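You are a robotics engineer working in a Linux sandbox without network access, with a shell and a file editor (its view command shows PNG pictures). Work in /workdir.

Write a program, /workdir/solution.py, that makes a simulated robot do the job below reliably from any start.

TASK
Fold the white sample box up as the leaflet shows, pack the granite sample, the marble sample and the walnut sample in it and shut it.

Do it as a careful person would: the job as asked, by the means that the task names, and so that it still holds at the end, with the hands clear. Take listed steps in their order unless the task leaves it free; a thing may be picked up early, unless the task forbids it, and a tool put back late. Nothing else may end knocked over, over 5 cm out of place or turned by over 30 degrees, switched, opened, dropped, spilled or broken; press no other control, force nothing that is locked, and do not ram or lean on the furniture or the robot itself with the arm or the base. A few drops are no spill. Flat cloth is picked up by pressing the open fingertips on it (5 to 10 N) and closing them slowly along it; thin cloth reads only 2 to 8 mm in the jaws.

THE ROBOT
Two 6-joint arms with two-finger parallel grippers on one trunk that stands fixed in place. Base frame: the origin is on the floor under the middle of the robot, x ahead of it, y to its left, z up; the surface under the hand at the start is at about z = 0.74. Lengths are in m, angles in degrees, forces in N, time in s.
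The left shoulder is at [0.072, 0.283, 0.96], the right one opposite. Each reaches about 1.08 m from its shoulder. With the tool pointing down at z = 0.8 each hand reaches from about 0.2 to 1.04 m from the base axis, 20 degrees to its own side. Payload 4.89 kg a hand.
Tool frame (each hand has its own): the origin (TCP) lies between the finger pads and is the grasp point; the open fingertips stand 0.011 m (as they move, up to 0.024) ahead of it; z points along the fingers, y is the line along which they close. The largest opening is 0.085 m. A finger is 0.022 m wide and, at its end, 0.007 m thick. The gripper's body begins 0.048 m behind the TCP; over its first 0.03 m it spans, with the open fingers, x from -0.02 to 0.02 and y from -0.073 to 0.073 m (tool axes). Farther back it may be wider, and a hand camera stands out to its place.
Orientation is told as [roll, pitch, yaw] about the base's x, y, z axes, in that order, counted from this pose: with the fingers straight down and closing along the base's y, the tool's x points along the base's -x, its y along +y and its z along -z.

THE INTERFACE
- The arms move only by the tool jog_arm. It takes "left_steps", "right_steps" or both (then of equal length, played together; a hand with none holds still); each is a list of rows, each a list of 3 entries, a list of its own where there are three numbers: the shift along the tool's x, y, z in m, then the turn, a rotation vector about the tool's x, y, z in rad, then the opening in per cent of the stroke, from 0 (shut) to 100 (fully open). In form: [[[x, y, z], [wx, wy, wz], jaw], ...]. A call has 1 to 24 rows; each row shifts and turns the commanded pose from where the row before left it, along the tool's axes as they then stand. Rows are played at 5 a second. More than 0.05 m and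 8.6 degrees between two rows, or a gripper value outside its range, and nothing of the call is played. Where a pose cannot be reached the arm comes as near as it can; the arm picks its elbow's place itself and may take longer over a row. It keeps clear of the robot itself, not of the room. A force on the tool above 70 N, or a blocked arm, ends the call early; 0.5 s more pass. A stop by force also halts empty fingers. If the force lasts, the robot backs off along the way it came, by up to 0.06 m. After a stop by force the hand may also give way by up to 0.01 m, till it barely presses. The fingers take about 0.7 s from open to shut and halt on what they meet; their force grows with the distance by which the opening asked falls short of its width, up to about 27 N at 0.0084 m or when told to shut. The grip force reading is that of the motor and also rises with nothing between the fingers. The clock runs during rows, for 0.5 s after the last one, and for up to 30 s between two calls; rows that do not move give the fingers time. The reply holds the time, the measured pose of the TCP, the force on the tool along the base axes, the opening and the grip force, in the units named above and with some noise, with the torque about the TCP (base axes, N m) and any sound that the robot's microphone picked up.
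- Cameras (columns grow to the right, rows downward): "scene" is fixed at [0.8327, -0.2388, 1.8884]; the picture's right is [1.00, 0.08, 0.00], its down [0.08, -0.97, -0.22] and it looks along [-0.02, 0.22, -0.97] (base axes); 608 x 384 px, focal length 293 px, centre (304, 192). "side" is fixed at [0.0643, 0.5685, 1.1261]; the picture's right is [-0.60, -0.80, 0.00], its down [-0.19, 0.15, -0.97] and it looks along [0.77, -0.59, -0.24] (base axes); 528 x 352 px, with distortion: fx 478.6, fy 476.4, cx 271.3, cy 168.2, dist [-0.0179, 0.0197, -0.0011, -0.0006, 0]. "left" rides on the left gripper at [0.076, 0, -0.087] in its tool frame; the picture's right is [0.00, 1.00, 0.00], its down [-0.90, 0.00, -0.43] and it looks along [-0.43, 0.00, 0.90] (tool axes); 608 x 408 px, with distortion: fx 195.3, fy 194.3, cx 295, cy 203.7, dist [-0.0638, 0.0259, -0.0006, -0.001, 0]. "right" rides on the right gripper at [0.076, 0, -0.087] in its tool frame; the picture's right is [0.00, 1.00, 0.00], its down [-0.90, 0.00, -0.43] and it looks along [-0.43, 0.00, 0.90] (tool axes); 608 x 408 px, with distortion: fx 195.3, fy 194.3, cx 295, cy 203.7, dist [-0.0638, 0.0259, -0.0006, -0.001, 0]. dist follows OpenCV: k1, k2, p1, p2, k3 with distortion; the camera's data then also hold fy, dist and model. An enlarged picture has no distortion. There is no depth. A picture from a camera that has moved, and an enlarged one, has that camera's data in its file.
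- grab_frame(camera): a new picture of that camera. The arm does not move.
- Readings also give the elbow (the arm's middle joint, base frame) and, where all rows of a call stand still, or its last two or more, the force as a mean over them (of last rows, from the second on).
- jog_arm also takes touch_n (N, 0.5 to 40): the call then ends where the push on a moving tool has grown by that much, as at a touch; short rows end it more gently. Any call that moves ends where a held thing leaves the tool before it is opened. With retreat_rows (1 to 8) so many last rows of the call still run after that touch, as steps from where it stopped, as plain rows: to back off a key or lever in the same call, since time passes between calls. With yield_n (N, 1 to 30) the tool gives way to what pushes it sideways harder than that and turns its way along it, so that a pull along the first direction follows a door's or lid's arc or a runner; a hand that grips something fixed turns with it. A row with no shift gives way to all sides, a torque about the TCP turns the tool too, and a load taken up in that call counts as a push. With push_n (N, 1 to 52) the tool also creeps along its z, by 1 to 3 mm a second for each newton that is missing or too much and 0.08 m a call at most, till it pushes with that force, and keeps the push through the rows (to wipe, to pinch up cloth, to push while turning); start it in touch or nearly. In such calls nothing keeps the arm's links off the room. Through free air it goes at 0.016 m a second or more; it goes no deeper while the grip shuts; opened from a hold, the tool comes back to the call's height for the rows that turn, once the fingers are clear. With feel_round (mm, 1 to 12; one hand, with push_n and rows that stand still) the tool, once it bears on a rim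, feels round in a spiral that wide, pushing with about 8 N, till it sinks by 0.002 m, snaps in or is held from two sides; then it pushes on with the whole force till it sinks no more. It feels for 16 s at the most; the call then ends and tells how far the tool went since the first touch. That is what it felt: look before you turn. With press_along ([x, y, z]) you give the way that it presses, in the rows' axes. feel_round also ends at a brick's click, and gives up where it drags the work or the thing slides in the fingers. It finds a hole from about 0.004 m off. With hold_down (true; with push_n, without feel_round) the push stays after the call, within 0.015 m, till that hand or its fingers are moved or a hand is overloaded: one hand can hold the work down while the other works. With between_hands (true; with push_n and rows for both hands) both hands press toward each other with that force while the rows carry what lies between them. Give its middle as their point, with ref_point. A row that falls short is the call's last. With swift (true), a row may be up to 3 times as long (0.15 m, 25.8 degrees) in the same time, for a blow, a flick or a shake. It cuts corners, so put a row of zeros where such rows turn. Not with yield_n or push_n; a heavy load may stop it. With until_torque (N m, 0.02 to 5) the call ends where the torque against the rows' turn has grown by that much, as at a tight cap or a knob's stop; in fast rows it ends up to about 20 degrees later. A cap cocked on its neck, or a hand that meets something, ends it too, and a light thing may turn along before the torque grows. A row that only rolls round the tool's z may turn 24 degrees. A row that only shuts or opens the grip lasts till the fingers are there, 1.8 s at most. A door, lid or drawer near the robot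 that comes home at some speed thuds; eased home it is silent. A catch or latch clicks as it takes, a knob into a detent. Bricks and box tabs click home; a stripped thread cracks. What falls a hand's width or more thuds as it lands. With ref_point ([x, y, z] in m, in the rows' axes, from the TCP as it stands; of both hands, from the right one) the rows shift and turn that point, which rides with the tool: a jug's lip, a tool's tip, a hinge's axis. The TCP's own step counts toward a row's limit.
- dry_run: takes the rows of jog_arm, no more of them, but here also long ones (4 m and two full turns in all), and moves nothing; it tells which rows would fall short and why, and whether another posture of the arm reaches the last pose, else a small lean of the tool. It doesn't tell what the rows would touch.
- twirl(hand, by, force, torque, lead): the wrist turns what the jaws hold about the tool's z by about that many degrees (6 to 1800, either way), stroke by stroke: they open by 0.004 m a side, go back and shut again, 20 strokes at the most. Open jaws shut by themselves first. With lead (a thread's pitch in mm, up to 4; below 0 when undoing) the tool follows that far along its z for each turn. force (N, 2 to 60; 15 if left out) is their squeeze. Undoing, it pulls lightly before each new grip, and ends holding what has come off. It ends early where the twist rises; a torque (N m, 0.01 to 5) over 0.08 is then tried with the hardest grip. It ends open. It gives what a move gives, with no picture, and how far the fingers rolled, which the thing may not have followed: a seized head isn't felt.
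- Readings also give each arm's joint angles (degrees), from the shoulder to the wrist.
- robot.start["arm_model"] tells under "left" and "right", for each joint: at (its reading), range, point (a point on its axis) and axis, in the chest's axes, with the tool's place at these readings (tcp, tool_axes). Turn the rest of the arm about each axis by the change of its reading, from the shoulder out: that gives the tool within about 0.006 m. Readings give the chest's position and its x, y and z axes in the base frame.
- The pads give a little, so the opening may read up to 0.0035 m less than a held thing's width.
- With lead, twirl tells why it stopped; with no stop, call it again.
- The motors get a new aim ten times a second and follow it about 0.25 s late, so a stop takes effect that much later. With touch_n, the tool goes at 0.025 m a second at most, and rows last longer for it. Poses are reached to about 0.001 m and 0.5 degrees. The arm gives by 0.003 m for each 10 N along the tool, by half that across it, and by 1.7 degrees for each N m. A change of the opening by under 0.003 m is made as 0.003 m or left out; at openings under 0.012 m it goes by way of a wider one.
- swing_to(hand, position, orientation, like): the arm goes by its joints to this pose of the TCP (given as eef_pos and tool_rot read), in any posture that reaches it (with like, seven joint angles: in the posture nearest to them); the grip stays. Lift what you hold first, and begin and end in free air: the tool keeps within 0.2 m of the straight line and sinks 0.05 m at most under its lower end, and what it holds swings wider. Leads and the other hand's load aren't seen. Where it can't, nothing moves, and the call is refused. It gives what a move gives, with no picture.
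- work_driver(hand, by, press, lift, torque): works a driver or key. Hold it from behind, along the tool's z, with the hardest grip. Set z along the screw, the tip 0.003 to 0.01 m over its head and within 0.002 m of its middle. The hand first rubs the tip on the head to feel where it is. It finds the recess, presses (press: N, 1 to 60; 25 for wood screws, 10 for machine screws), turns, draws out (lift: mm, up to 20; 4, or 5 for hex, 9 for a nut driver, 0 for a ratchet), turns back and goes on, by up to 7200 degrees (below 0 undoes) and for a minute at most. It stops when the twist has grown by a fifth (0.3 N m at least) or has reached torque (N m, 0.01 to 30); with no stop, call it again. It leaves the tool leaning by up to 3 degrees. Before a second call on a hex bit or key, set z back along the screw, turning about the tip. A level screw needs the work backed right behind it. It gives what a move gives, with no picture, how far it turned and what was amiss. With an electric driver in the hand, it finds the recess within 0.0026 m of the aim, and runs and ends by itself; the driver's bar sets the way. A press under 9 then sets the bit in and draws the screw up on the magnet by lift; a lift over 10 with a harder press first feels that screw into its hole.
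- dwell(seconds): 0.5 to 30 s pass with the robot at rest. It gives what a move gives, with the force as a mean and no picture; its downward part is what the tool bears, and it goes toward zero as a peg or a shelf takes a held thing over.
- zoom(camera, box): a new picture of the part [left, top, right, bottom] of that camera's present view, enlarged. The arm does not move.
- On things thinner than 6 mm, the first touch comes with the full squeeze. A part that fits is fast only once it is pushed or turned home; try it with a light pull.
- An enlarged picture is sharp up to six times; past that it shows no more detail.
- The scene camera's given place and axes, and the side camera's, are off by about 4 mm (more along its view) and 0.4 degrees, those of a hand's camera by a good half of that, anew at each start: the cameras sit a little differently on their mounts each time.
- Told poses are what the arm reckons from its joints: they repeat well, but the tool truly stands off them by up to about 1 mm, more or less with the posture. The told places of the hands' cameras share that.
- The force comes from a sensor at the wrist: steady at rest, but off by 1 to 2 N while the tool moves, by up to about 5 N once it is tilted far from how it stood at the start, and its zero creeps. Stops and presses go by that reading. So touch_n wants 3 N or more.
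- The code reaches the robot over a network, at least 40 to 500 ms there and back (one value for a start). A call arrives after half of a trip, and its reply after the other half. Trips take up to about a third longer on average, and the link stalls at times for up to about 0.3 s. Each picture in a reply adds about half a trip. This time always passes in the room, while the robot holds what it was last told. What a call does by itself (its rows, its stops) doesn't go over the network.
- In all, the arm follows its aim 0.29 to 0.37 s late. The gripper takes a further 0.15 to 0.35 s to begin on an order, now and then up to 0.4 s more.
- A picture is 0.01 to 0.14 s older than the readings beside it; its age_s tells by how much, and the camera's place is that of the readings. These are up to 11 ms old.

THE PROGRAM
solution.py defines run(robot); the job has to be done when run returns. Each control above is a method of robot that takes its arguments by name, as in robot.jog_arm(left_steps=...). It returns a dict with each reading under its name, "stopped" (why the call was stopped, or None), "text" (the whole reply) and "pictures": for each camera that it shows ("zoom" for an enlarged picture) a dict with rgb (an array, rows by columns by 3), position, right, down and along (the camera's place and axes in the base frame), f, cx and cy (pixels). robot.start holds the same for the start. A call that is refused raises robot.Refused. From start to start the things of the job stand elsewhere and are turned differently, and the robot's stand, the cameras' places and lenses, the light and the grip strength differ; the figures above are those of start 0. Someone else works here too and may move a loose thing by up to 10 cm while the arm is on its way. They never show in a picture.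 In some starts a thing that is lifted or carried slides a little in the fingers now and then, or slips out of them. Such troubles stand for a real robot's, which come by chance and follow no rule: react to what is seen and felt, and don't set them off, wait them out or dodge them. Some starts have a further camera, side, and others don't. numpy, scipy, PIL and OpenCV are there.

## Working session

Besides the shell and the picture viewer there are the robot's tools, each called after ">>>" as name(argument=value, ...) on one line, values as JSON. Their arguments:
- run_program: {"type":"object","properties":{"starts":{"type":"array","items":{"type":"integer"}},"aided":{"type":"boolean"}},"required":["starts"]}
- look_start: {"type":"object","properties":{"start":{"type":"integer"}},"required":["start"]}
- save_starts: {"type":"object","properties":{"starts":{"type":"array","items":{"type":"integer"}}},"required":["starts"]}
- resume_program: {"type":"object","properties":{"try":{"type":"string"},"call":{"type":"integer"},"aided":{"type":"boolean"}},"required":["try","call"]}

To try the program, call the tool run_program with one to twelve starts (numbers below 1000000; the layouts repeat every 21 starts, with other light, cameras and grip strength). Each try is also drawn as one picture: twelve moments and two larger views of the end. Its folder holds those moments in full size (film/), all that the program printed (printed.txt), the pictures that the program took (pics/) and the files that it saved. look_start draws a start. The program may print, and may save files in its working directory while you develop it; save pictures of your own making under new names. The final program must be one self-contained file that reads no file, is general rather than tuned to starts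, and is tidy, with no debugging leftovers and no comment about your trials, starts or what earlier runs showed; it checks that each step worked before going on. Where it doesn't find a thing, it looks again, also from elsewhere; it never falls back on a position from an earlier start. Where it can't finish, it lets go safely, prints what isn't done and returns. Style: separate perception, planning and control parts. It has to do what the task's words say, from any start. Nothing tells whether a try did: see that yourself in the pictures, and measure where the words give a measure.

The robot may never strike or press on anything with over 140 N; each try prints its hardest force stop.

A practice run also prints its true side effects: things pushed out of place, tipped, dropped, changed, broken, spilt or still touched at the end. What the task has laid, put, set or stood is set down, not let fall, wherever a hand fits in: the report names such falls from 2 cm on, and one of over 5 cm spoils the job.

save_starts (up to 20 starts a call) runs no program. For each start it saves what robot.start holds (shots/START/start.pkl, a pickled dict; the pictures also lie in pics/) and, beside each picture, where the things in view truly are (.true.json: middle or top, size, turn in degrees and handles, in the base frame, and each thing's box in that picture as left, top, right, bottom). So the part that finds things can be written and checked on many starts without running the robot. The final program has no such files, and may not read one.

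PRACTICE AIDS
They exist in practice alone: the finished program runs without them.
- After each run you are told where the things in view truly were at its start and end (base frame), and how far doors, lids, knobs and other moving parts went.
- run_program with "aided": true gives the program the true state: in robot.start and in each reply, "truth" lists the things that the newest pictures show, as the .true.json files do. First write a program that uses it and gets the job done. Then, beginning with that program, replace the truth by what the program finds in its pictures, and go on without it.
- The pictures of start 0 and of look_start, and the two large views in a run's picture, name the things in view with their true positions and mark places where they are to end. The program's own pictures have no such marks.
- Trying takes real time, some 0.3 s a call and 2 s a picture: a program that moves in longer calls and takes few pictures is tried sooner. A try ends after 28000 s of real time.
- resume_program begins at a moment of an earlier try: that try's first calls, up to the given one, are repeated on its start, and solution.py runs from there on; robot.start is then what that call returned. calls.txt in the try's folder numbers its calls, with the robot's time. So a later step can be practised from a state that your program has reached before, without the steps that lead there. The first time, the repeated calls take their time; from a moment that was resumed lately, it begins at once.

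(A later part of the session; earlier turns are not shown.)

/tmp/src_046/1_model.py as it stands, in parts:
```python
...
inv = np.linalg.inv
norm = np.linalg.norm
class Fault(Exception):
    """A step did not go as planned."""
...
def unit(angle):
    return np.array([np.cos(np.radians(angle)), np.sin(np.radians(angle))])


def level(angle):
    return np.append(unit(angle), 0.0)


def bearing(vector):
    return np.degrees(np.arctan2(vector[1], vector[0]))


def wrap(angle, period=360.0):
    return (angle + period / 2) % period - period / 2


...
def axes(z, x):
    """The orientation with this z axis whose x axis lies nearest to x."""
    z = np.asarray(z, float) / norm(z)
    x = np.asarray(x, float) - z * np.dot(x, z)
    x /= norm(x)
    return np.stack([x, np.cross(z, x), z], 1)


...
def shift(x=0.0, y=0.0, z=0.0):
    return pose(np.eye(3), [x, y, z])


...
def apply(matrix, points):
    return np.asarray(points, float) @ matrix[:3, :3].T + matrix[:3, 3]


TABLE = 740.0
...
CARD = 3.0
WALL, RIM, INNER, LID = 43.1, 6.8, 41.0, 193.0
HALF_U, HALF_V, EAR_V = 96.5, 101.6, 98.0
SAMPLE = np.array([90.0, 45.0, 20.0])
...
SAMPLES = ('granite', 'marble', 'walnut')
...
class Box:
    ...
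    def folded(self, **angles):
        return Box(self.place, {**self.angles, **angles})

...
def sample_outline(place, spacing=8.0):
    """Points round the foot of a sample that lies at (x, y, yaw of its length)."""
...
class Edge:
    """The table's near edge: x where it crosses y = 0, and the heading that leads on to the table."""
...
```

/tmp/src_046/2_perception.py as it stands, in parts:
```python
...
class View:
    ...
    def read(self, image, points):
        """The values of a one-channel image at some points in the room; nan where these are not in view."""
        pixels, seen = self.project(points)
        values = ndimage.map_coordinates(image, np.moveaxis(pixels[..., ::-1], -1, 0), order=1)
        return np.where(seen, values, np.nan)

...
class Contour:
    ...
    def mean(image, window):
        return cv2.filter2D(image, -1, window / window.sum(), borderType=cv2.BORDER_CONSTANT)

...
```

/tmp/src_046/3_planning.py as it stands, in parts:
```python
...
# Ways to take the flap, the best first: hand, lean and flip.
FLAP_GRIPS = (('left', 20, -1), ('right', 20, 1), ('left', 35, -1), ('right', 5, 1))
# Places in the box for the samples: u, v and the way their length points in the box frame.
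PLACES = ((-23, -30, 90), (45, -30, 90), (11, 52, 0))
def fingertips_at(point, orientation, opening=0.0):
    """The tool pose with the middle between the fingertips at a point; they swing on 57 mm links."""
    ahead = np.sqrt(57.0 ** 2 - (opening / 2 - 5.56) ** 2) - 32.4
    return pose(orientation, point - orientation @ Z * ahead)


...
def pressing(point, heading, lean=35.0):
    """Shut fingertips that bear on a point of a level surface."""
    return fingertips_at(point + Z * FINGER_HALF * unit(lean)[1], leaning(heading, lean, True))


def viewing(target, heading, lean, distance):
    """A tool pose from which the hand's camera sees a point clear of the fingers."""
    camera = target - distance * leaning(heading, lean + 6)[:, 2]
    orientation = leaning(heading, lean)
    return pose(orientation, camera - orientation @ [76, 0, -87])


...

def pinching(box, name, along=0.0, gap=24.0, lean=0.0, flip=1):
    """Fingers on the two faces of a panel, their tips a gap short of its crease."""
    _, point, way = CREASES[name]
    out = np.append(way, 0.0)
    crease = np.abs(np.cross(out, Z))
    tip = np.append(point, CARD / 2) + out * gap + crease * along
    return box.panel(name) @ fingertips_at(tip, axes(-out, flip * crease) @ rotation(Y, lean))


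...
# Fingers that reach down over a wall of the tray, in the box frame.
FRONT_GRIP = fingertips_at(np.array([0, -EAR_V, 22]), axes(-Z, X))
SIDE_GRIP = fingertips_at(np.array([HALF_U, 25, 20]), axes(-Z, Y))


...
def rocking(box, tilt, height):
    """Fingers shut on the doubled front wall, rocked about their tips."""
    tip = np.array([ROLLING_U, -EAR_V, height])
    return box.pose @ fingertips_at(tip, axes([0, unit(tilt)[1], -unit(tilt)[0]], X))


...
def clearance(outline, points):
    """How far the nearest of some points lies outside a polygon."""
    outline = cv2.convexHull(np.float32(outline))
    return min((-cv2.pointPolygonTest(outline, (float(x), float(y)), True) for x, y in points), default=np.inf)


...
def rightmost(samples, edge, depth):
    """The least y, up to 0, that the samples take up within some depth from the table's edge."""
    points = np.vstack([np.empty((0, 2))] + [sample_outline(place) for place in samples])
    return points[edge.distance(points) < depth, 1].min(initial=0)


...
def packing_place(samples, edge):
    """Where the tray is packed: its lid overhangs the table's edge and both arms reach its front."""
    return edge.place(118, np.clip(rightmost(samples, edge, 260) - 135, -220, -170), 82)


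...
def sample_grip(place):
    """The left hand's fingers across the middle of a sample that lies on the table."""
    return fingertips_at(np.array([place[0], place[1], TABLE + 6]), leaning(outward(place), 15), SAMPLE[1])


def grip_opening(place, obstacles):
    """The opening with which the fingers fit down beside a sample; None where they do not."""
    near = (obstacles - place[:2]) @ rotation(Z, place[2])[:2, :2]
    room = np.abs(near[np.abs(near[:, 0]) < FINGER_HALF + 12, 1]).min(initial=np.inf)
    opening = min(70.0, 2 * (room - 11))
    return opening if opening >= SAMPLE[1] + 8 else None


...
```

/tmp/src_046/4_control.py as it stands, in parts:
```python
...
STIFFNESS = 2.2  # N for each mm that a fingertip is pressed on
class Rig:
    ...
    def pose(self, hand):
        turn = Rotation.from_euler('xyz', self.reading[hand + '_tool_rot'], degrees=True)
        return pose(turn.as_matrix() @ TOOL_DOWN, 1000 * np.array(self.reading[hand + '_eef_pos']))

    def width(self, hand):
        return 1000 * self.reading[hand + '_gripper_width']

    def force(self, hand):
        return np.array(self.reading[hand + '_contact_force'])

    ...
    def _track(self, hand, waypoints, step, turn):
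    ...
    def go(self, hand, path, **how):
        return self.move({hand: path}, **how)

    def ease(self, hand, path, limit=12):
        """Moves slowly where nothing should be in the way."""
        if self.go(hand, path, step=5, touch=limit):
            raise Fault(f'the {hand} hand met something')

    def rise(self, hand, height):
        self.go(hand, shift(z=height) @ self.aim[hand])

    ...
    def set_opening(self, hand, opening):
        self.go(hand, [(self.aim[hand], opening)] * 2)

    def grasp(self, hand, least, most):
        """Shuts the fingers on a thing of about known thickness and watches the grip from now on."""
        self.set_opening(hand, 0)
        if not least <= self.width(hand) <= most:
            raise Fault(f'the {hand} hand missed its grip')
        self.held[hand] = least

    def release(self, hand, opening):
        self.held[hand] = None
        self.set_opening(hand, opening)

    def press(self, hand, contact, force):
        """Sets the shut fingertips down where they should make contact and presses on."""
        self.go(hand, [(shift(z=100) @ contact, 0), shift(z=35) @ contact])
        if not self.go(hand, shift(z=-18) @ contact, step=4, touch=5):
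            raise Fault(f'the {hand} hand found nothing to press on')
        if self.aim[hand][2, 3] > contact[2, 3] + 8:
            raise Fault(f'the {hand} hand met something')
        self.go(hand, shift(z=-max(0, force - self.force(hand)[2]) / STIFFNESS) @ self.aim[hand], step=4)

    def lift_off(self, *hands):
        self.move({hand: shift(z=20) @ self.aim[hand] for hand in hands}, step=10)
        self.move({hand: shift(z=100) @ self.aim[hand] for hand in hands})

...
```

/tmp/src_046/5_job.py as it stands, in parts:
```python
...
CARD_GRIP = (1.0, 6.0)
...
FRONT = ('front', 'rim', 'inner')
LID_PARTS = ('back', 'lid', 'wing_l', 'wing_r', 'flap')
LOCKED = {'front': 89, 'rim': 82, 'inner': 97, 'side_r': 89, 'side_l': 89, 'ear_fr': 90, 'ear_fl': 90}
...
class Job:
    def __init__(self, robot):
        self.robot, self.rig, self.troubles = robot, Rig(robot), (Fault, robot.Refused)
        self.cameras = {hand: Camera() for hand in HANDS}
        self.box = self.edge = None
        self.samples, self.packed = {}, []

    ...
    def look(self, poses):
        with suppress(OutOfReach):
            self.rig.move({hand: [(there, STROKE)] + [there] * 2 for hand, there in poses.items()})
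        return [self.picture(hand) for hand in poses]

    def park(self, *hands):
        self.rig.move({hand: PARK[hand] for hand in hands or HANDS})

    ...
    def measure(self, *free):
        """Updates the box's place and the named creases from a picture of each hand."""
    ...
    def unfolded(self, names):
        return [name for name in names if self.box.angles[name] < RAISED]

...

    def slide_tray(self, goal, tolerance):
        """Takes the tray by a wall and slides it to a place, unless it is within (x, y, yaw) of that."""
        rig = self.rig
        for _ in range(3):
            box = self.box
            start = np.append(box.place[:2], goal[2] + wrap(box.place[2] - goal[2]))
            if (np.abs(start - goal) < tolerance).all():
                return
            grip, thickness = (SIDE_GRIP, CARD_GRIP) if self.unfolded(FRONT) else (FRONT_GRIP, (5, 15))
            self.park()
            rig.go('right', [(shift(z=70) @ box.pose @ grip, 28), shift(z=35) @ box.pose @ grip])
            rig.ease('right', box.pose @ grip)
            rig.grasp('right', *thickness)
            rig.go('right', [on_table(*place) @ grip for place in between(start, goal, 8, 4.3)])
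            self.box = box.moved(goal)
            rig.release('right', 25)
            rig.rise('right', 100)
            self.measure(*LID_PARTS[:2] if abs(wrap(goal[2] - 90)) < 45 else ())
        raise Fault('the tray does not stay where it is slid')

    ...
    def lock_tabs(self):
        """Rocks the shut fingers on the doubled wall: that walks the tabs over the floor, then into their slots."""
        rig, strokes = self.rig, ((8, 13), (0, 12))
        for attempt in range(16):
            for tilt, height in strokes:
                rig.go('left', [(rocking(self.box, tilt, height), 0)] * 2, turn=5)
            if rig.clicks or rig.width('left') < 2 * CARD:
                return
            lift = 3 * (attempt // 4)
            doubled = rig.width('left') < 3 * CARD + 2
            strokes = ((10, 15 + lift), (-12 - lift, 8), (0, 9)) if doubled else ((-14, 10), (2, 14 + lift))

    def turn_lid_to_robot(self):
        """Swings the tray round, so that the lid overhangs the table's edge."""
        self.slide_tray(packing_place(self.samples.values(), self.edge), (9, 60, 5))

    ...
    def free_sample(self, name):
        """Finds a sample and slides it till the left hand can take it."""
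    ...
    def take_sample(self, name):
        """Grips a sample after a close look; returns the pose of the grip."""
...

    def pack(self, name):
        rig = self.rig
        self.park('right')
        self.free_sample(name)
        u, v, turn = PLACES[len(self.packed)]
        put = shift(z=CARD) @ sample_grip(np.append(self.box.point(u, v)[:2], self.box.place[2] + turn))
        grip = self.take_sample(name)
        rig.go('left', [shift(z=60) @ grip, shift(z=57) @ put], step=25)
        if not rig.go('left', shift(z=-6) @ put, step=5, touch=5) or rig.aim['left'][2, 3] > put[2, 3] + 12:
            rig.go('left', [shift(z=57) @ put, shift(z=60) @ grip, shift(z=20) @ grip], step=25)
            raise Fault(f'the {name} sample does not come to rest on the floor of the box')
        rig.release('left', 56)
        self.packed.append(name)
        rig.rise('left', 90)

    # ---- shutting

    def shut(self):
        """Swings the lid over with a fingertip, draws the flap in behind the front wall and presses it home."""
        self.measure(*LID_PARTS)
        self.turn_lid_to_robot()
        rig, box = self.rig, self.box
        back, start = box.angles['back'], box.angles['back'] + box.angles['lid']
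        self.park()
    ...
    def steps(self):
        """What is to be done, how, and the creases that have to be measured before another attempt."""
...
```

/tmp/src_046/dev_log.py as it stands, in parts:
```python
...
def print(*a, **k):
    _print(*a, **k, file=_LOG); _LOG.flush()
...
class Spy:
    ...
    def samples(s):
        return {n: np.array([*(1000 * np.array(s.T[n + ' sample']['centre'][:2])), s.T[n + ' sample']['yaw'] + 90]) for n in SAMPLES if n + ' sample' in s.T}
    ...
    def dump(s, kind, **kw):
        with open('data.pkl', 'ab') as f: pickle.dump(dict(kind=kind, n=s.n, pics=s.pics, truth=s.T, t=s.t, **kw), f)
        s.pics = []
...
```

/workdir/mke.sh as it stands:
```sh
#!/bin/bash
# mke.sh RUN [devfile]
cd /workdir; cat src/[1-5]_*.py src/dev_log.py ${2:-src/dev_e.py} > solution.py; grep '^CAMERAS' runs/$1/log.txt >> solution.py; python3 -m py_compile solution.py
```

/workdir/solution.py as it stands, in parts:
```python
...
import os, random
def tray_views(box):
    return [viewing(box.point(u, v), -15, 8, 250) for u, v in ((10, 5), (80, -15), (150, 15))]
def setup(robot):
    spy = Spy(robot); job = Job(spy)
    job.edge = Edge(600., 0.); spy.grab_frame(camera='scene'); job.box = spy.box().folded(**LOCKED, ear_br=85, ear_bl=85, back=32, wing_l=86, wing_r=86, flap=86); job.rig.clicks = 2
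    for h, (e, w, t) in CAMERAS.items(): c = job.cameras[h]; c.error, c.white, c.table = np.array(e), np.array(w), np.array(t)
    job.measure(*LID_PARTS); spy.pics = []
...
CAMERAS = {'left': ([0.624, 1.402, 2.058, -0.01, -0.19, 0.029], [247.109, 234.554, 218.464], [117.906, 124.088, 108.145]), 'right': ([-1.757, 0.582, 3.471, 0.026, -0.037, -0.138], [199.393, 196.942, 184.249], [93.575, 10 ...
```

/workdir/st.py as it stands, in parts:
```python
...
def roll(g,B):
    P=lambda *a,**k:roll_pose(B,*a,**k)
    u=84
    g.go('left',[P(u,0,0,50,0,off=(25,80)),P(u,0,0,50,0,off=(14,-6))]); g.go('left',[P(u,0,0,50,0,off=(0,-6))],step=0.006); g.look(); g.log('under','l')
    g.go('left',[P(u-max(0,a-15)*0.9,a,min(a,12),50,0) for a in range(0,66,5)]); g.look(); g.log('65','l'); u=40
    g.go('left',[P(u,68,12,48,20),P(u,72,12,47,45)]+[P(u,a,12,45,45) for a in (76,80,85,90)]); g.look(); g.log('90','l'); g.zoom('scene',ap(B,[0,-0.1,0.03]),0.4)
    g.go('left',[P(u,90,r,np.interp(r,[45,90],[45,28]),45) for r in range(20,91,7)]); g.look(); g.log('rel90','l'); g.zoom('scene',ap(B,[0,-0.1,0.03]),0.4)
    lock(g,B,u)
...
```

View /workdir/runs/047_start9/film.png

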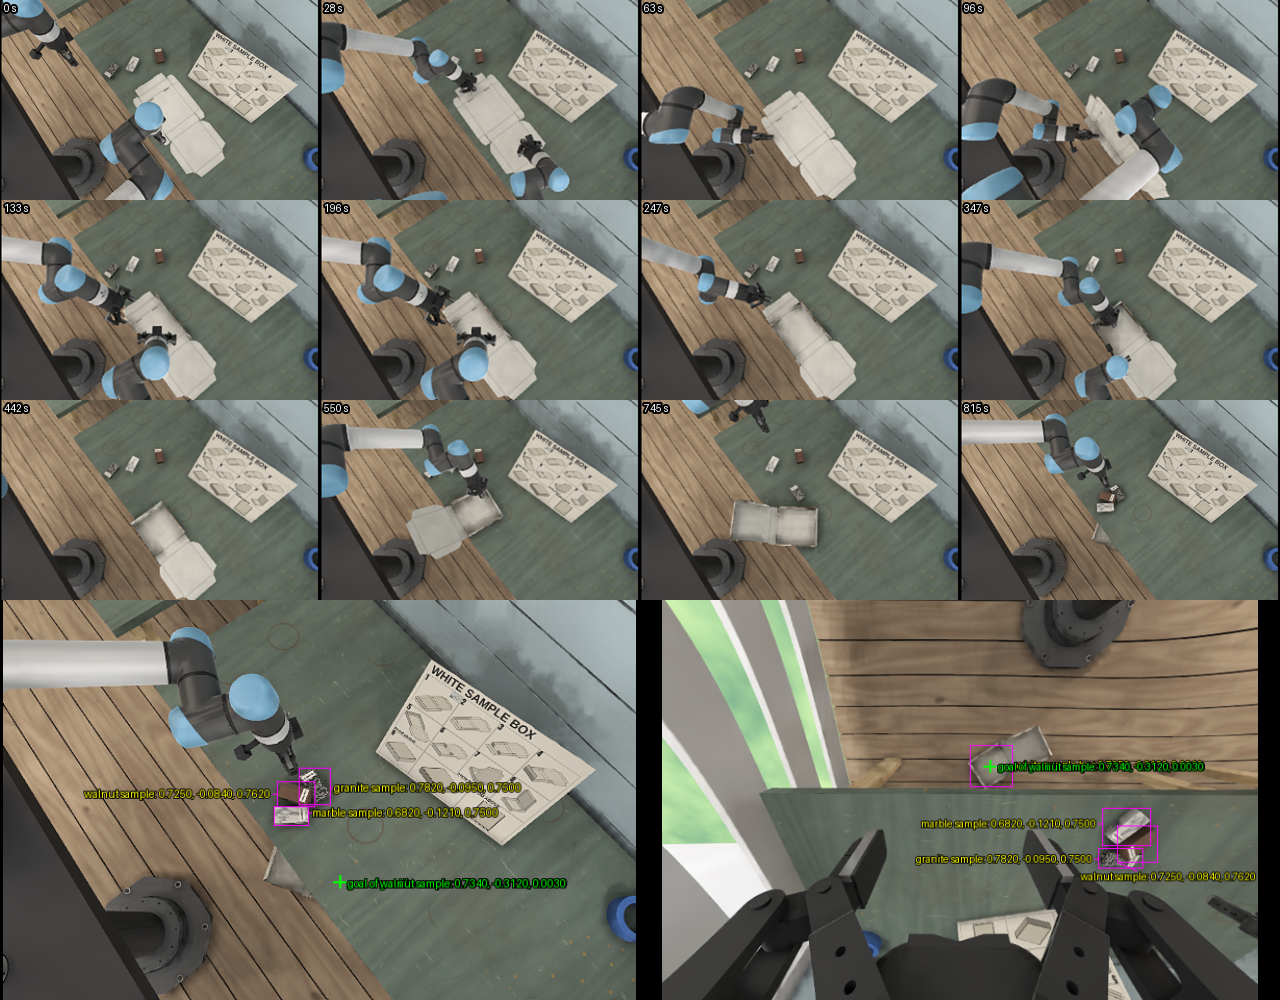

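```bash
cd /workdir
python3 - <<'E'
def sub(f,a,b,n=1):
    s=open(f).read(); assert s.count(a)>=1,(f,a); open(f,'w').write(s.replace(a,b,n))
J='src/5_job.py'; P='src/3_planning.py'; C='src/4_control.py'; V='src/2_perception.py'
sub(P,"return edge.place(118, np.clip(rightmost(samples, edge, 260) - 135, -220, -170), 82)",
 "return edge.place(np.clip(750 - edge.x, 118, 150), np.clip(rightmost(samples, edge, 290) - 135, -200, -170), 82)")
sub(P,"(('left', 20, -1), ('right', 20, 1), ('left', 35, -1), ('right', 5, 1))","(('left', 20, -1), ('left', 35, -1), ('right', 20, 1), ('right', 5, 1))")
sub(P,"FRONT_GRIP = fingertips_at(np.array([0, -EAR_V, 22]), axes(-Z, X))","FRONT_GRIP = fingertips_at(np.array([0, -EAR_V, 24]), axes(-Z, X))")
sub(P,"SIDE_GRIP = fingertips_at(np.array([HALF_U, 25, 20]), axes(-Z, Y))","SIDE_GRIP = fingertips_at(np.array([HALF_U, 25, 20]), axes(-Z, Y))\nFAR_SIDE_GRIP = fingertips_at(np.array([-HALF_U, 0, 25]), axes(-Z, Y))")
sub(P,"def pinching(",'''def tray_views(box):
    """Poses of the left tool close above the tray and the table beside it."""
    return [viewing(box.point(u, v), -15, 8, 260) for u, v in ((30, 0), (110, -20))]


def pinching(''')
open(P,'a').write('''def packed_place(box, number):
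    u, v, turn = PLACES[number]
    return np.append(box.point(u, v)[:2], box.place[2] + turn)


def tray_walls(box):
    corners = np.array([[HALF_U, -93], [HALF_U, EAR_V], [-HALF_U, EAR_V], [-HALF_U, -93]])
    return np.array([box.point(*point)[:2] for a, b in zip(corners, np.roll(corners, -1, 0))
                     for point in np.linspace(a, b, 32, endpoint=False)])


def in_tray(box, points):
    return (np.abs((points[..., :2] - box.place[:2]) @ box.pose[:2, :2]) < [HALF_U, EAR_V]).all(-1)


def overhang(box, place):
    """The direction in which a sample juts over a wall of the tray; None where it does not."""
    outline = sample_outline(place, 4)
    beyond = outline[in_tray(box, outline) != in_tray(box, place)]
    return level(bearing(beyond.mean(0) - place[:2])) if len(beyond) > 3 else None


def way_to_open(box, place, obstacles):
    """A short shift that takes a sample away from obstacles without crossing the tray's walls."""
    ways = np.array([length * unit(angle) for length in range(20, 80, 10) for angle in range(0, 360, 10)])
    ways = ways[in_tray(box, place[:2] + ways) == in_tray(box, place)]
    room = norm(place[:2] + ways[:, None] - obstacles, axis=-1).min(1)
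    return ways[(np.minimum(room, 70) - 0.05 * norm(ways, axis=1)).argmax()]


''')
s=open(C).read()
a=s.index('    def press('); b=s.index('    def lift_off')
s=s[:a]+'''    def touch_down(self, hand, contact):
        """Sets the shut fingertips down; tells how far above the expected contact they touched."""
        self.go(hand, [(shift(z=100) @ contact, 0), shift(z=42) @ contact])
        if not self.go(hand, shift(z=-14) @ contact, step=4, touch=5):
            raise Fault(f'the {hand} hand found nothing to press on')
        return self.aim[hand][2, 3] - contact[2, 3]

    def press(self, hand, contact, force, tolerance=8):
        if self.touch_down(hand, contact) > tolerance:
            raise Fault(f'the {hand} hand met something')
        self.go(hand, shift(z=-max(0, force - self.force(hand)[2]) / STIFFNESS) @ self.aim[hand], step=4)

'''+s[b:]
open(C,'w').write(s)
s=open(J).read()
a=s.index('    def pack(self'); b=s.index('    # ---- shutting')
s=s[:a]+'''    def carry(self, grip, put):
        """Carries a sample over the tray's wall and lowers it; tells whether it came to rest where it should."""
        rig = self.rig
        self.slipped = True
        rig.go('left', [shift(z=60) @ grip, shift(z=57) @ put], step=25)
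        touched = rig.go('left', shift(z=-8) @ put, step=5, touch=5)
        self.slipped = False
        return touched and rig.aim['left'][2, 3] < put[2, 3] + 12

    def pack(self, name):
        rig = self.rig
        if self.slipped:
            self.retrieve(name)
            self.slipped = False
        if name in self.packed:
            return
        self.turn_lid_to_robot()
        self.park('right')
        self.free_sample(name)
        put = shift(z=CARD) @ sample_grip(packed_place(self.box, len(self.packed)))
        grip = self.take_sample(name)
        if not self.carry(grip, put):
            self.carry(put, grip)
            raise Fault('it does not come to rest on the floor of the box')
        rig.release('left', 56)
        self.packed.append(name)
        rig.rise('left', 90)

    def retrieve(self, name):
        """Gets a sample that has slipped on to the tray or into it back on to the table."""
        rig = self.rig
        for _ in range(5):
            box, walls = self.box, tray_walls(self.box)
            self.park('right')
            place = find_stray([self.look({'left': there})[0] for there in tray_views(box)], box, name)
            if place is None or clearance(walls, [place[:2]]) > 75:
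                return
            top = pressing(np.append(place[:2], TABLE + CARD + SAMPLE[2]), box.place[2] + 180, 30)
            raised = rig.touch_down('left', top)
            rig.lift_off('left')
            others = [sample_outline(packed_place(box, number)) for number in range(len(self.packed))]
            inside, flat = in_tray(box, place), raised < 4
            if flat and not inside:
                return
            if flat and len(self.packed) == len(SAMPLES) - 1:
                self.packed.append(name)
                return
            obstacles = np.vstack([walls] + (others if flat else []))
            opening = grip_opening(place, obstacles)
            if not (inside and opening and self.lift_out(name, place, max(raised, 0), opening)):
                self.nudge(top, None if flat else overhang(box, place), way_to_open(box, place, obstacles))
            self.measure()
        raise Fault('it cannot be got out of the tray')

    def lift_out(self, name, place, raised, opening):
        rig = self.rig
        grip = shift(z=CARD + raised) @ sample_grip(place)
        rig.go('left', [(shift(z=70) @ grip, opening), shift(z=40) @ grip], step=20)
        rig.go('left', grip, step=5, touch=5)
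        rig.set_opening('left', 0)
        gripped = 40 < rig.width('left') < 50
        if gripped:
            rig.grasp('left', 40, 50)
            self.carry(rig.aim['left'], shift(z=min(raised, 6)) @ sample_grip(self.samples[name]))
        rig.release('left', opening)
        rig.rise('left', 90)
        return gripped

    def nudge(self, top, jutting, way):
        """While the right hand holds the tray, pushes a sample off the wall that it leans on, or else drags it."""
        rig = self.rig
        self.take_tray(FAR_SIDE_GRIP, CARD_GRIP)
        if jutting is None:
            rig.press('left', top, 7, 42)
            rig.go('left', shift(*way) @ rig.aim['left'], step=6)
        else:
            above_wall = shift(z=WALL + CARD / 2 + 3 - CARD - SAMPLE[2]) @ top
            rig.go('left', [(shift(*75 * jutting + 60 * Z) @ above_wall, 0)])
            rig.ease('left', [shift(*75 * jutting) @ above_wall, shift(*-5 * jutting) @ above_wall])
        rig.lift_off('left')
        rig.release('right', 25)
        rig.rise('right', 100)

'''+s[b:]
open(J,'w').write(s)
sub(J,'''            grip, thickness = (SIDE_GRIP, CARD_GRIP) if self.unfolded(FRONT) else (FRONT_GRIP, (5, 15))
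            self.park()
            rig.go('right', [(shift(z=70) @ box.pose @ grip, 28), shift(z=35) @ box.pose @ grip])
            rig.ease('right', box.pose @ grip)
            rig.grasp('right', *thickness)
''','''            grip, thickness = (SIDE_GRIP, CARD_GRIP) if self.unfolded(FRONT) else (FRONT_GRIP, (5, 15))
            self.take_tray(grip, thickness)
''')
sub(J,'''    def slide_tray(self''','''    def take_tray(self, grip, thickness):
        rig, there = self.rig, self.box.pose @ grip
        self.park()
        rig.go('right', [(shift(z=70) @ there, 28), shift(z=35) @ there])
        rig.ease('right', there)
        rig.grasp('right', *thickness)

    def slide_tray(self''')
sub(J,"self.samples, self.packed = {}, []","self.samples, self.packed, self.slipped = {}, [], False")
sub(J,"(9, 60, 5)","(9, 35, 5)")
sub(J,'''        rig, strokes = self.rig, ((8, 13), (0, 12))
        for attempt in range(16):
            for tilt, height in strokes:
                rig.go('left', [(rocking(self.box, tilt, height), 0)] * 2, turn=5)
            if rig.clicks or rig.width('left') < 2 * CARD:
                return
            lift = 3 * (attempt // 4)
            doubled = rig.width('left') < 3 * CARD + 2
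            strokes = ((10, 15 + lift), (-12 - lift, 8), (0, 9)) if doubled else ((-14, 10), (2, 14 + lift))
''','''        rig, strokes = self.rig, ((8, 13), (0, 12))
        for attempt in range(16):
            for tilt, height in strokes:
                if not (rig.clicks and tilt):
                    rig.go('left', [(rocking(self.box, tilt, height), 0)] * 2, turn=5)
            if rig.clicks or rig.width('left') < 2 * CARD:
                return
            lift = 3 * min(attempt // 3, 3)
            if rig.width('left') < 3 * CARD + 2:
                strokes = ((10, 15 + lift), (-6, 10), (-12 - lift, 8), (0, 9))
            else:
                strokes = ((-14, 10), (2, 14 + lift))
''')
E
cat > src/dev_e.py <<'E'
import os, random
def setup(robot):
    spy = Spy(robot); job = Job(spy)
    job.edge = Edge(EDGE, 0.); spy.grab_frame(camera='scene'); job.box = spy.box().folded(**LOCKED, ear_br=85, ear_bl=85, back=32, lid=0, wing_l=86, wing_r=86, flap=86); job.rig.clicks = 2
    for h, (e, w, t) in CAMERAS.items(): c = job.cameras[h]; c.error, c.white, c.table = np.array(e), np.array(w), np.array(t)
    job.measure(*LID_PARTS); spy.pics = []
    job.packed = [n for n, p in spy.samples().items() if np.abs(apply(inv(job.box.pose), [p[0], p[1], 750])[:2]).max() < 100]
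    job.samples = {n: p for n, p in spy.samples().items() if n not in job.packed}
    return spy, job
def state(spy, name):
    t = spy.T[name + ' sample']; b = spy.box()
    return f"{name[:3]} uvz {apply(inv(b.pose), 1000 * np.array(t['centre'])).round()} yaw {wrap(t['yaw'] + 90 - b.place[2], 180):.0f} tilt {t['tilt']} top {1000 * t['foot_top_z'][1] - 740:.0f} box {b.place.round()}"
def run(robot):
    spy, job = setup(robot); rnd = random.Random(os.urandom(4)); G = globals(); real = G.get('find_stray'); left = dict(DROPS)
    def find_stray(views, box, name, *a):
        T = spy.samples()[name]; p = real(views, box, name, *a) if real else T
        print('    stray', spy.n, state(spy, name), 'err', None if p is None else wrap(p - T, 180).round(), [state(spy, n)[:32] for n in job.packed])
        spy.pics = spy.pics[-len(views):]; spy.dump('stray', name=name, box=(box.place, box.angles), cams=CAMERAS, packed=list(job.packed), place=T)
        return p
    G['find_stray'] = find_stray
    def log(k):
        f = getattr(job, k)
        def g(*a):
            r = f(*a); print('     ', k, [np.round(x) if k == 'lift_out' else np.round(x, 1) for x in a[1:] if x is not None][-2:], r); return r
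        setattr(job, k, g)
    log('nudge'); log('lift_out')
    carry = job.carry
    def dropping(grip, put):
        name = next(n for n in SAMPLES if n not in job.packed)
        if left[name] and in_tray(job.box, put[:3, 3]):
            left[name] -= 1; rig = job.rig; job.slipped = True
            a, b = shift(z=60) @ grip, shift(z=57) @ put; rig.go('left', a, step=25)
            track = [p for p, _ in rig._track('left', b, 2, 8)]; want = rnd.uniform(*SPAN); uv = lambda p: apply(inv(job.box.pose), apply(p, [0, 0, 15]))[:2]
            there = min(track, key=lambda p: abs(np.abs(uv(p)).max() - want))
            rig.go('left', there, step=25); rig.release('left', 72); print('DROP', name, uv(there).round()); raise Fault('dropped')
        return carry(grip, put)
    job.carry = dropping; G['ATTEMPTS'] = 12
    for what, step, creases in job.steps()[11 + len(job.packed):]:
        print('==', what, spy.n)
        if not job.attempt(what, step, creases): print('FAILED'); break
    spy.grab_frame(camera='scene'); print('END', [state(spy, n) for n in SAMPLES])
EDGE = 600.; DROPS = dict(granite=3, marble=3, walnut=3); SPAN = (50, 130)
E
./mke.sh 046_start9; python3 fake.py all 0 4 13 14
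```

```text
start 0
  route 27 clear 65 72
  flap left (35, -1)
The samples are packed and the box is shut.
  t 836 calls 223 pics 43
start 4
  route 27 clear 36 32
  flap left (35, -1)
The samples are packed and the box is shut.
  t 838 calls 224 pics 43
start 13
  route 22 clear 49 54
  flap left (35, -1)
  slide marble [1035.  -47.  -86.] [-141.  206.    0.]
The samples are packed and the box is shut.
  t 857 calls 231 pics 44
start 14
  route 29 clear 24 18
  flap left (35, -1)
The samples are packed and the box is shut.
  t 838 calls 224 pics 43
```

>>> resume_program(try="046_start9", call=241, aided=true)

```text
start 9: the program ran to its end; ended at 2505 s after 866 calls; force stops 0; side effects: none; picture: runs/048_start9/film.png
truly, at the start (base frame, m): white sample box middle [0.778, -0.201, 0.741], turned 178.0 degrees; granite sample middle [0.66, 0.168, 0.75], turned -73.0 degrees; white sample box inside top [0.778, -0.202, 0.743], turned 178.0 degrees; marble sample middle [0.778, 0.126, 0.75], turned 118.0 degrees; walnut sample middle [0.931, 0.078, 0.75], turned 153.0 degrees; white sample box right back ear middle [0.655, -0.318, 0.741], turned to 0.0 degrees (shut 90.0, open 0.0); white sample box right side middle [0.66, -0.196, 0.741], turned to 0.0 degrees (shut 90.0, open 0.0); white sample box back wall middle [0.773, -0.324, 0.741], turned to -0.0 degrees (shut 90.0, open 0.0); white sample box right lid wing middle [0.659, -0.44, 0.741], turned to 0.0 degrees (shut 90.0, open 0.0); white sample box right front ear middle [0.665, -0.071, 0.741], turned to 0.0 degrees (shut 90.0, open 0.0); white sample box lid middle [0.768, -0.442, 0.741], turned to 0.0 degrees (shut 90.0, open 0.0); white sample box front wall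 middle [0.783, -0.078, 0.741], turned to -0.0 degrees (shut 90.0, open 0.0); white sample box wall top middle [0.784, -0.053, 0.741], turned to 0.0 degrees (shut 90.0, open 0.0); white sample box left back ear middle [0.89, -0.328, 0.741], turned to 0.0 degrees (shut 90.0, open 0.0); white sample box left side middle [0.896, -0.206, 0.741], turned to 0.0 degrees (shut 90.0, open 0.0); white sample box inner wall middle [0.785, -0.028, 0.741], turned to 0.0 degrees (shut 90.0, open 0.0)
truly, at the end (base frame, m): white sample box middle [0.762, -0.195, 0.741], turned 77.0 degrees; granite sample middle [0.787, -0.224, 0.753], turned -102.0 degrees; white sample box inside top [0.76, -0.195, 0.743], turned 77.0 degrees; marble sample middle [0.8, -0.124, 0.765], turned 154.0 degrees; walnut sample middle [0.931, 0.078, 0.75], turned 153.0 degrees; white sample box right side middle [0.784, -0.101, 0.763], turned to 88.7 degrees (shut 90.0, open 0.0); white sample box right front ear middle [0.874, -0.149, 0.764], turned to 89.5 degrees (shut 90.0, open 0.0); white sample box wall top middle [0.858, -0.218, 0.785], turned to 78.5 degrees (shut 90.0, open 0.0); white sample box inner wall middle [0.854, -0.217, 0.765], turned to 100.4 degrees (shut 90.0, open 0.0); white sample box front wall middle [0.861, -0.218, 0.763], turned to 89.5 degrees (shut 90.0, open 0.0); white sample box right back ear middle [0.681, -0.102, 0.763], turned to 86.1 degrees (shut 90.0, open 0.0); white sample box back wall middle [0.644, -0.168, 0.752], turned to 28.1 degrees (shut 90.0, open 0.0); white sample box left side middle [0.74, -0.29, 0.763], turned to 89.8 degrees (shut 90.0, open 0.0); white sample box right lid wing middle [0.567, -0.055, 0.82], turned to 85.4 degrees (shut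 90.0, open 0.0); white sample box left back ear middle [0.648, -0.243, 0.763], turned to 85.4 degrees (shut 90.0, open 0.0); white sample box lid middle [0.541, -0.145, 0.804], turned to -2.4 degrees (shut 90.0, open 0.0)
truly, parts that move: white sample box right back ear turns from 90 (shut) to 0 (open) degrees: 0 at the start, 0 to 86.2 on the way, 86.1 at the end; white sample box right side turns from 90 (shut) to 0 (open) degrees: 0 at the start, 0 to 89.2 on the way, 88.7 at the end; white sample box back wall turns from 90 (shut) to 0 (open) degrees: -0 at the start, -0 to 32.9 on the way, 28.1 at the end; white sample box right lid wing turns from 90 (shut) to 0 (open) degrees: 0 at the start, 0 to 85.6 on the way, 85.4 at the end; white sample box right front ear turns from 90 (shut) to 0 (open) degrees: 0 at the start, 0 to 89.5 on the way, 89.5 at the end; white sample box lid turns from 90 (shut) to 0 (open) degrees: 0 at the start, -2.4 to 0 on the way, -2.4 at the end; white sample box front wall turns from 90 (shut) to 0 (open) degrees: -0 at the start, -0 to 89.6 on the way, 89.5 at the end; white sample box wall top turns from 90 (shut) to 0 (open) degrees: 0 at the start, 0 to 78.5 on the way, 78.5 at the end
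```

```bash
cd /workdir; cut -c1-200 runs/048_start9/log.txt | head -70
```

```text
== pack the granite sample 4
DROP granite [53.  8.]
Trying to pack the granite sample: dropped.
    stray 42 gra uvz [53.  7. 13.] yaw -85 tilt 0 top 23 box [ 750. -170.   82.] err [0. 0. 0.] []
      lift_out [np.int64(0), np.float64(63.0)] True
    stray 63 gra uvz [320. 134.  10.] yaw -65 tilt 0 top 20 box [ 751. -169.   82.] err [0. 0. 0.] []
DROP granite [127.  44.]
Trying to pack the granite sample: dropped.
    stray 91 gra uvz [127.  59.  10.] yaw -88 tilt 0 top 20 box [ 749. -174.   82.] err [0. 0. 0.] []
DROP granite [128.  76.]
Trying to pack the granite sample: dropped.
    stray 129 gra uvz [127.  75.  10.] yaw -87 tilt 0 top 20 box [ 749. -174.   82.] err [0. 0. 0.] []
== pack the marble sample 155
DROP marble [ 97. -20.]
Trying to pack the marble sample: dropped.
    stray 181 mar uvz [ 96. -22.  54.] yaw -83 tilt 1 top 65 box [ 749. -174.   82.] err [0. 0. 0.] ['gra uvz [-24. -31.  13.] yaw -89']
      nudge [array([0.2, 1. , 0. ]), array([-12.2, -68.9])] None
    stray 204 mar uvz [ 77. -22.  25.] yaw -12 tilt 90 top 48 box [ 750. -175.   82.] err [0. 0. 0.] ['gra uvz [-24. -31.  13.] yaw -89']
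      nudge [array([0.3, 1. , 0. ]), array([-38.6, -46. ])] None
    stray 227 mar uvz [ 77. -22.  25.] yaw -12 tilt 90 top 48 box [ 750. -176.   82.] err [0. 0. 0.] ['gra uvz [-24. -31.  13.] yaw -89']
      nudge [array([0.3, 1. , 0. ]), array([-30., -52.])] None
    stray 250 mar uvz [ 78. -22.  25.] yaw -12 tilt 90 top 48 box [ 750. -177.   82.] err [0. 0. 0.] ['gra uvz [-23. -30.  13.] yaw -89']
      nudge [array([0.3, 1. , 0. ]), array([-30., -52.])] None
    stray 273 mar uvz [ 77. -22.  25.] yaw -12 tilt 90 top 48 box [ 751. -178.   82.] err [0. 0. 0.] ['gra uvz [-24. -31.  13.] yaw 90 ']
      nudge [array([0.3, 1. , 0. ]), array([-38.6, -46. ])] None
Trying to pack the marble sample: it cannot be got out of the tray.
    stray 304 mar uvz [ 78. -22.  25.] yaw -13 tilt 90 top 48 box [ 751. -179.   82.] err [0. 0. 0.] ['gra uvz [-23. -31.  13.] yaw -90']
      nudge [array([0.3, 1. , 0. ]), array([-30., -52.])] None
    stray 327 mar uvz [ 78. -22.  25.] yaw -13 tilt 90 top 48 box [ 752. -180.   82.] err [0. 0. 0.] ['gra uvz [-23. -31.  13.] yaw -90']
      nudge [array([0.3, 1. , 0. ]), array([-30., -52.])] None
    stray 350 mar uvz [ 78. -22.  25.] yaw -12 tilt 90 top 48 box [ 752. -181.   81.] err [0. 0. 0.] ['gra uvz [-23. -31.  13.] yaw -89']
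      nudge [array([0.3, 1. , 0. ]), array([-30., -52.])] None
    stray 373 mar uvz [ 77. -21.  25.] yaw -12 tilt 90 top 48 box [ 753. -181.   81.] err [0. 0. 0.] ['gra uvz [-23. -31.  13.] yaw -89']
      nudge [array([0.3, 1. , 0. ]), array([-30., -52.])] None
    stray 396 mar uvz [ 77. -21.  25.] yaw -13 tilt 90 top 48 box [ 754. -182.   81.] err [0. 0. 0.] ['gra uvz [-24. -30.  13.] yaw -89']
      nudge [array([0.3, 0.9, 0. ]), array([-30., -52.])] None
Trying to pack the marble sample: it cannot be got out of the tray.
    stray 427 mar uvz [ 78. -22.  25.] yaw -13 tilt 90 top 48 box [ 754. -183.   81.] err [0. 0. 0.] ['gra uvz [-23. -31.  13.] yaw -90']
      nudge [array([0.3, 0.9, 0. ]), array([-38.6, -46. ])] None
    stray 450 mar uvz [ 78. -22.  25.] yaw -13 tilt 90 top 48 box [ 754. -184.   81.] err [0. 0. 0.] ['gra uvz [-22. -31.  13.] yaw -90']
      nudge [array([0.3, 0.9, 0. ]), array([-30., -52.])] None
    stray 473 mar uvz [ 78. -21.  25.] yaw -12 tilt 90 top 48 box [ 755. -184.   80.] err [0. 0. 0.] ['gra uvz [-23. -30.  13.] yaw -89']
      nudge [array([0.3, 0.9, 0. ]), array([-38.6, -46. ])] None
    stray 496 mar uvz [ 78. -21.  25.] yaw -12 tilt 90 top 48 box [ 756. -184.   80.] err [0. 0. 0.] ['gra uvz [-23. -30.  13.] yaw -89']
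      nudge [array([0.3, 0.9, 0. ]), array([-30., -52.])] None
    stray 519 mar uvz [ 77. -22.  25.] yaw -13 tilt 90 top 48 box [ 756. -185.   80.] err [0. 0. 0.] ['gra uvz [-23. -30.  13.] yaw -89']
      nudge [array([0.3, 0.9, 0. ]), array([-38.6, -46. ])] None
Trying to pack the marble sample: it cannot be got out of the tray.
    stray 550 mar uvz [ 77. -21.  25.] yaw -14 tilt 90 top 48 box [ 757. -186.   80.] err [0. 0. 0.] ['gra uvz [-23. -31.  13.] yaw -90']
      nudge [array([0.4, 0.9, 0. ]), array([-38.6, -46. ])] None
    stray 573 mar uvz [ 78. -22.  25.] yaw -13 tilt 90 top 48 box [ 757. -187.   80.] err [0. 0. 0.] ['gra uvz [-23. -31.  13.] yaw -90']
      nudge [array([0.3, 0.9, 0. ]), array([-38.6, -46. ])] None
    stray 596 mar uvz [ 78. -21.  25.] yaw -12 tilt 90 top 48 box [ 758. -188.   79.] err [0. 0. 0.] ['gra uvz [-23. -31.  13.] yaw -89']
      nudge [array([0.3, 0.9, 0. ]), array([-38.6, -46. ])] None
    stray 619 mar uvz [ 79. -21.  25.] yaw -12 tilt 90 top 48 box [ 758. -188.   79.] err [0. 0. 0.] ['gra uvz [-22. -31.  13.] yaw -89']
      nudge [array([0.3, 0.9, 0. ]), array([-38.6, -46. ])] None
    stray 642 mar uvz [ 78. -21.  25.] yaw -13 tilt 90 top 48 box [ 759. -189.   79.] err [0. 0. 0.] ['gra uvz [-23. -30.  13.] yaw -90']
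      nudge [array([0.4, 0.9, 0. ]), array([-38.6, -46. ])] None
Trying to pack the marble sample: it cannot be got out of the tray.
    stray 673 mar uvz [ 78. -22.  25.] yaw -12 tilt 90 top 48 box [ 759. -190.   78.] err [0. 0. 0.] ['gra uvz [-22. -31.  13.] yaw -89']
      nudge [array([0.4, 0.9, 0. ]), array([-30., -52.])] None
    stray 696 mar uvz [ 78. -20.  25.] yaw -12 tilt 90 top 48 box [ 760. -192.   78.] err [0. 0. 0.] ['gra uvz [-22. -30.  13.] yaw -89']
      nudge [array([0.4, 0.9, 0. ]), array([-38.6, -46. ])] None
    stray 719 mar uvz [ 78. -21.  25.] yaw -13 tilt 90 top 48 box [ 760. -193.   78.] err [0. 0. 0.] ['gra uvz [-22. -30.  13.] yaw -89']
      nudge [array([0.4, 0.9, 0. ]), array([-38.6, -46. ])] None
    stray 742 mar uvz [ 78. -21.  25.] yaw -13 tilt 90 top 48 box [ 760. -194.   78.] err [0. 0. 0.] ['gra uvz [-22. -30.  13.] yaw -89']
      nudge [array([0.4, 0.9, 0. ]), array([-38.6, -46. ])] None
   NOTE 762 2313.9 left hand out of reach, approached as far as the arm can: row 6 (row 6: joint 3 at its end (1 is at the shoulder); short by 0.004 m and 1.0 degrees)
    stray 765 mar uvz [ 77. -21.  25.] yaw -13 tilt 90 top 48 box [ 761. -194.   78.] err [0. 0. 0.] ['gra uvz [-23. -31.  13.] yaw -90']
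      nudge [array([0.4, 0.9, 0. ]), array([-38.6, -46. ])] None
```

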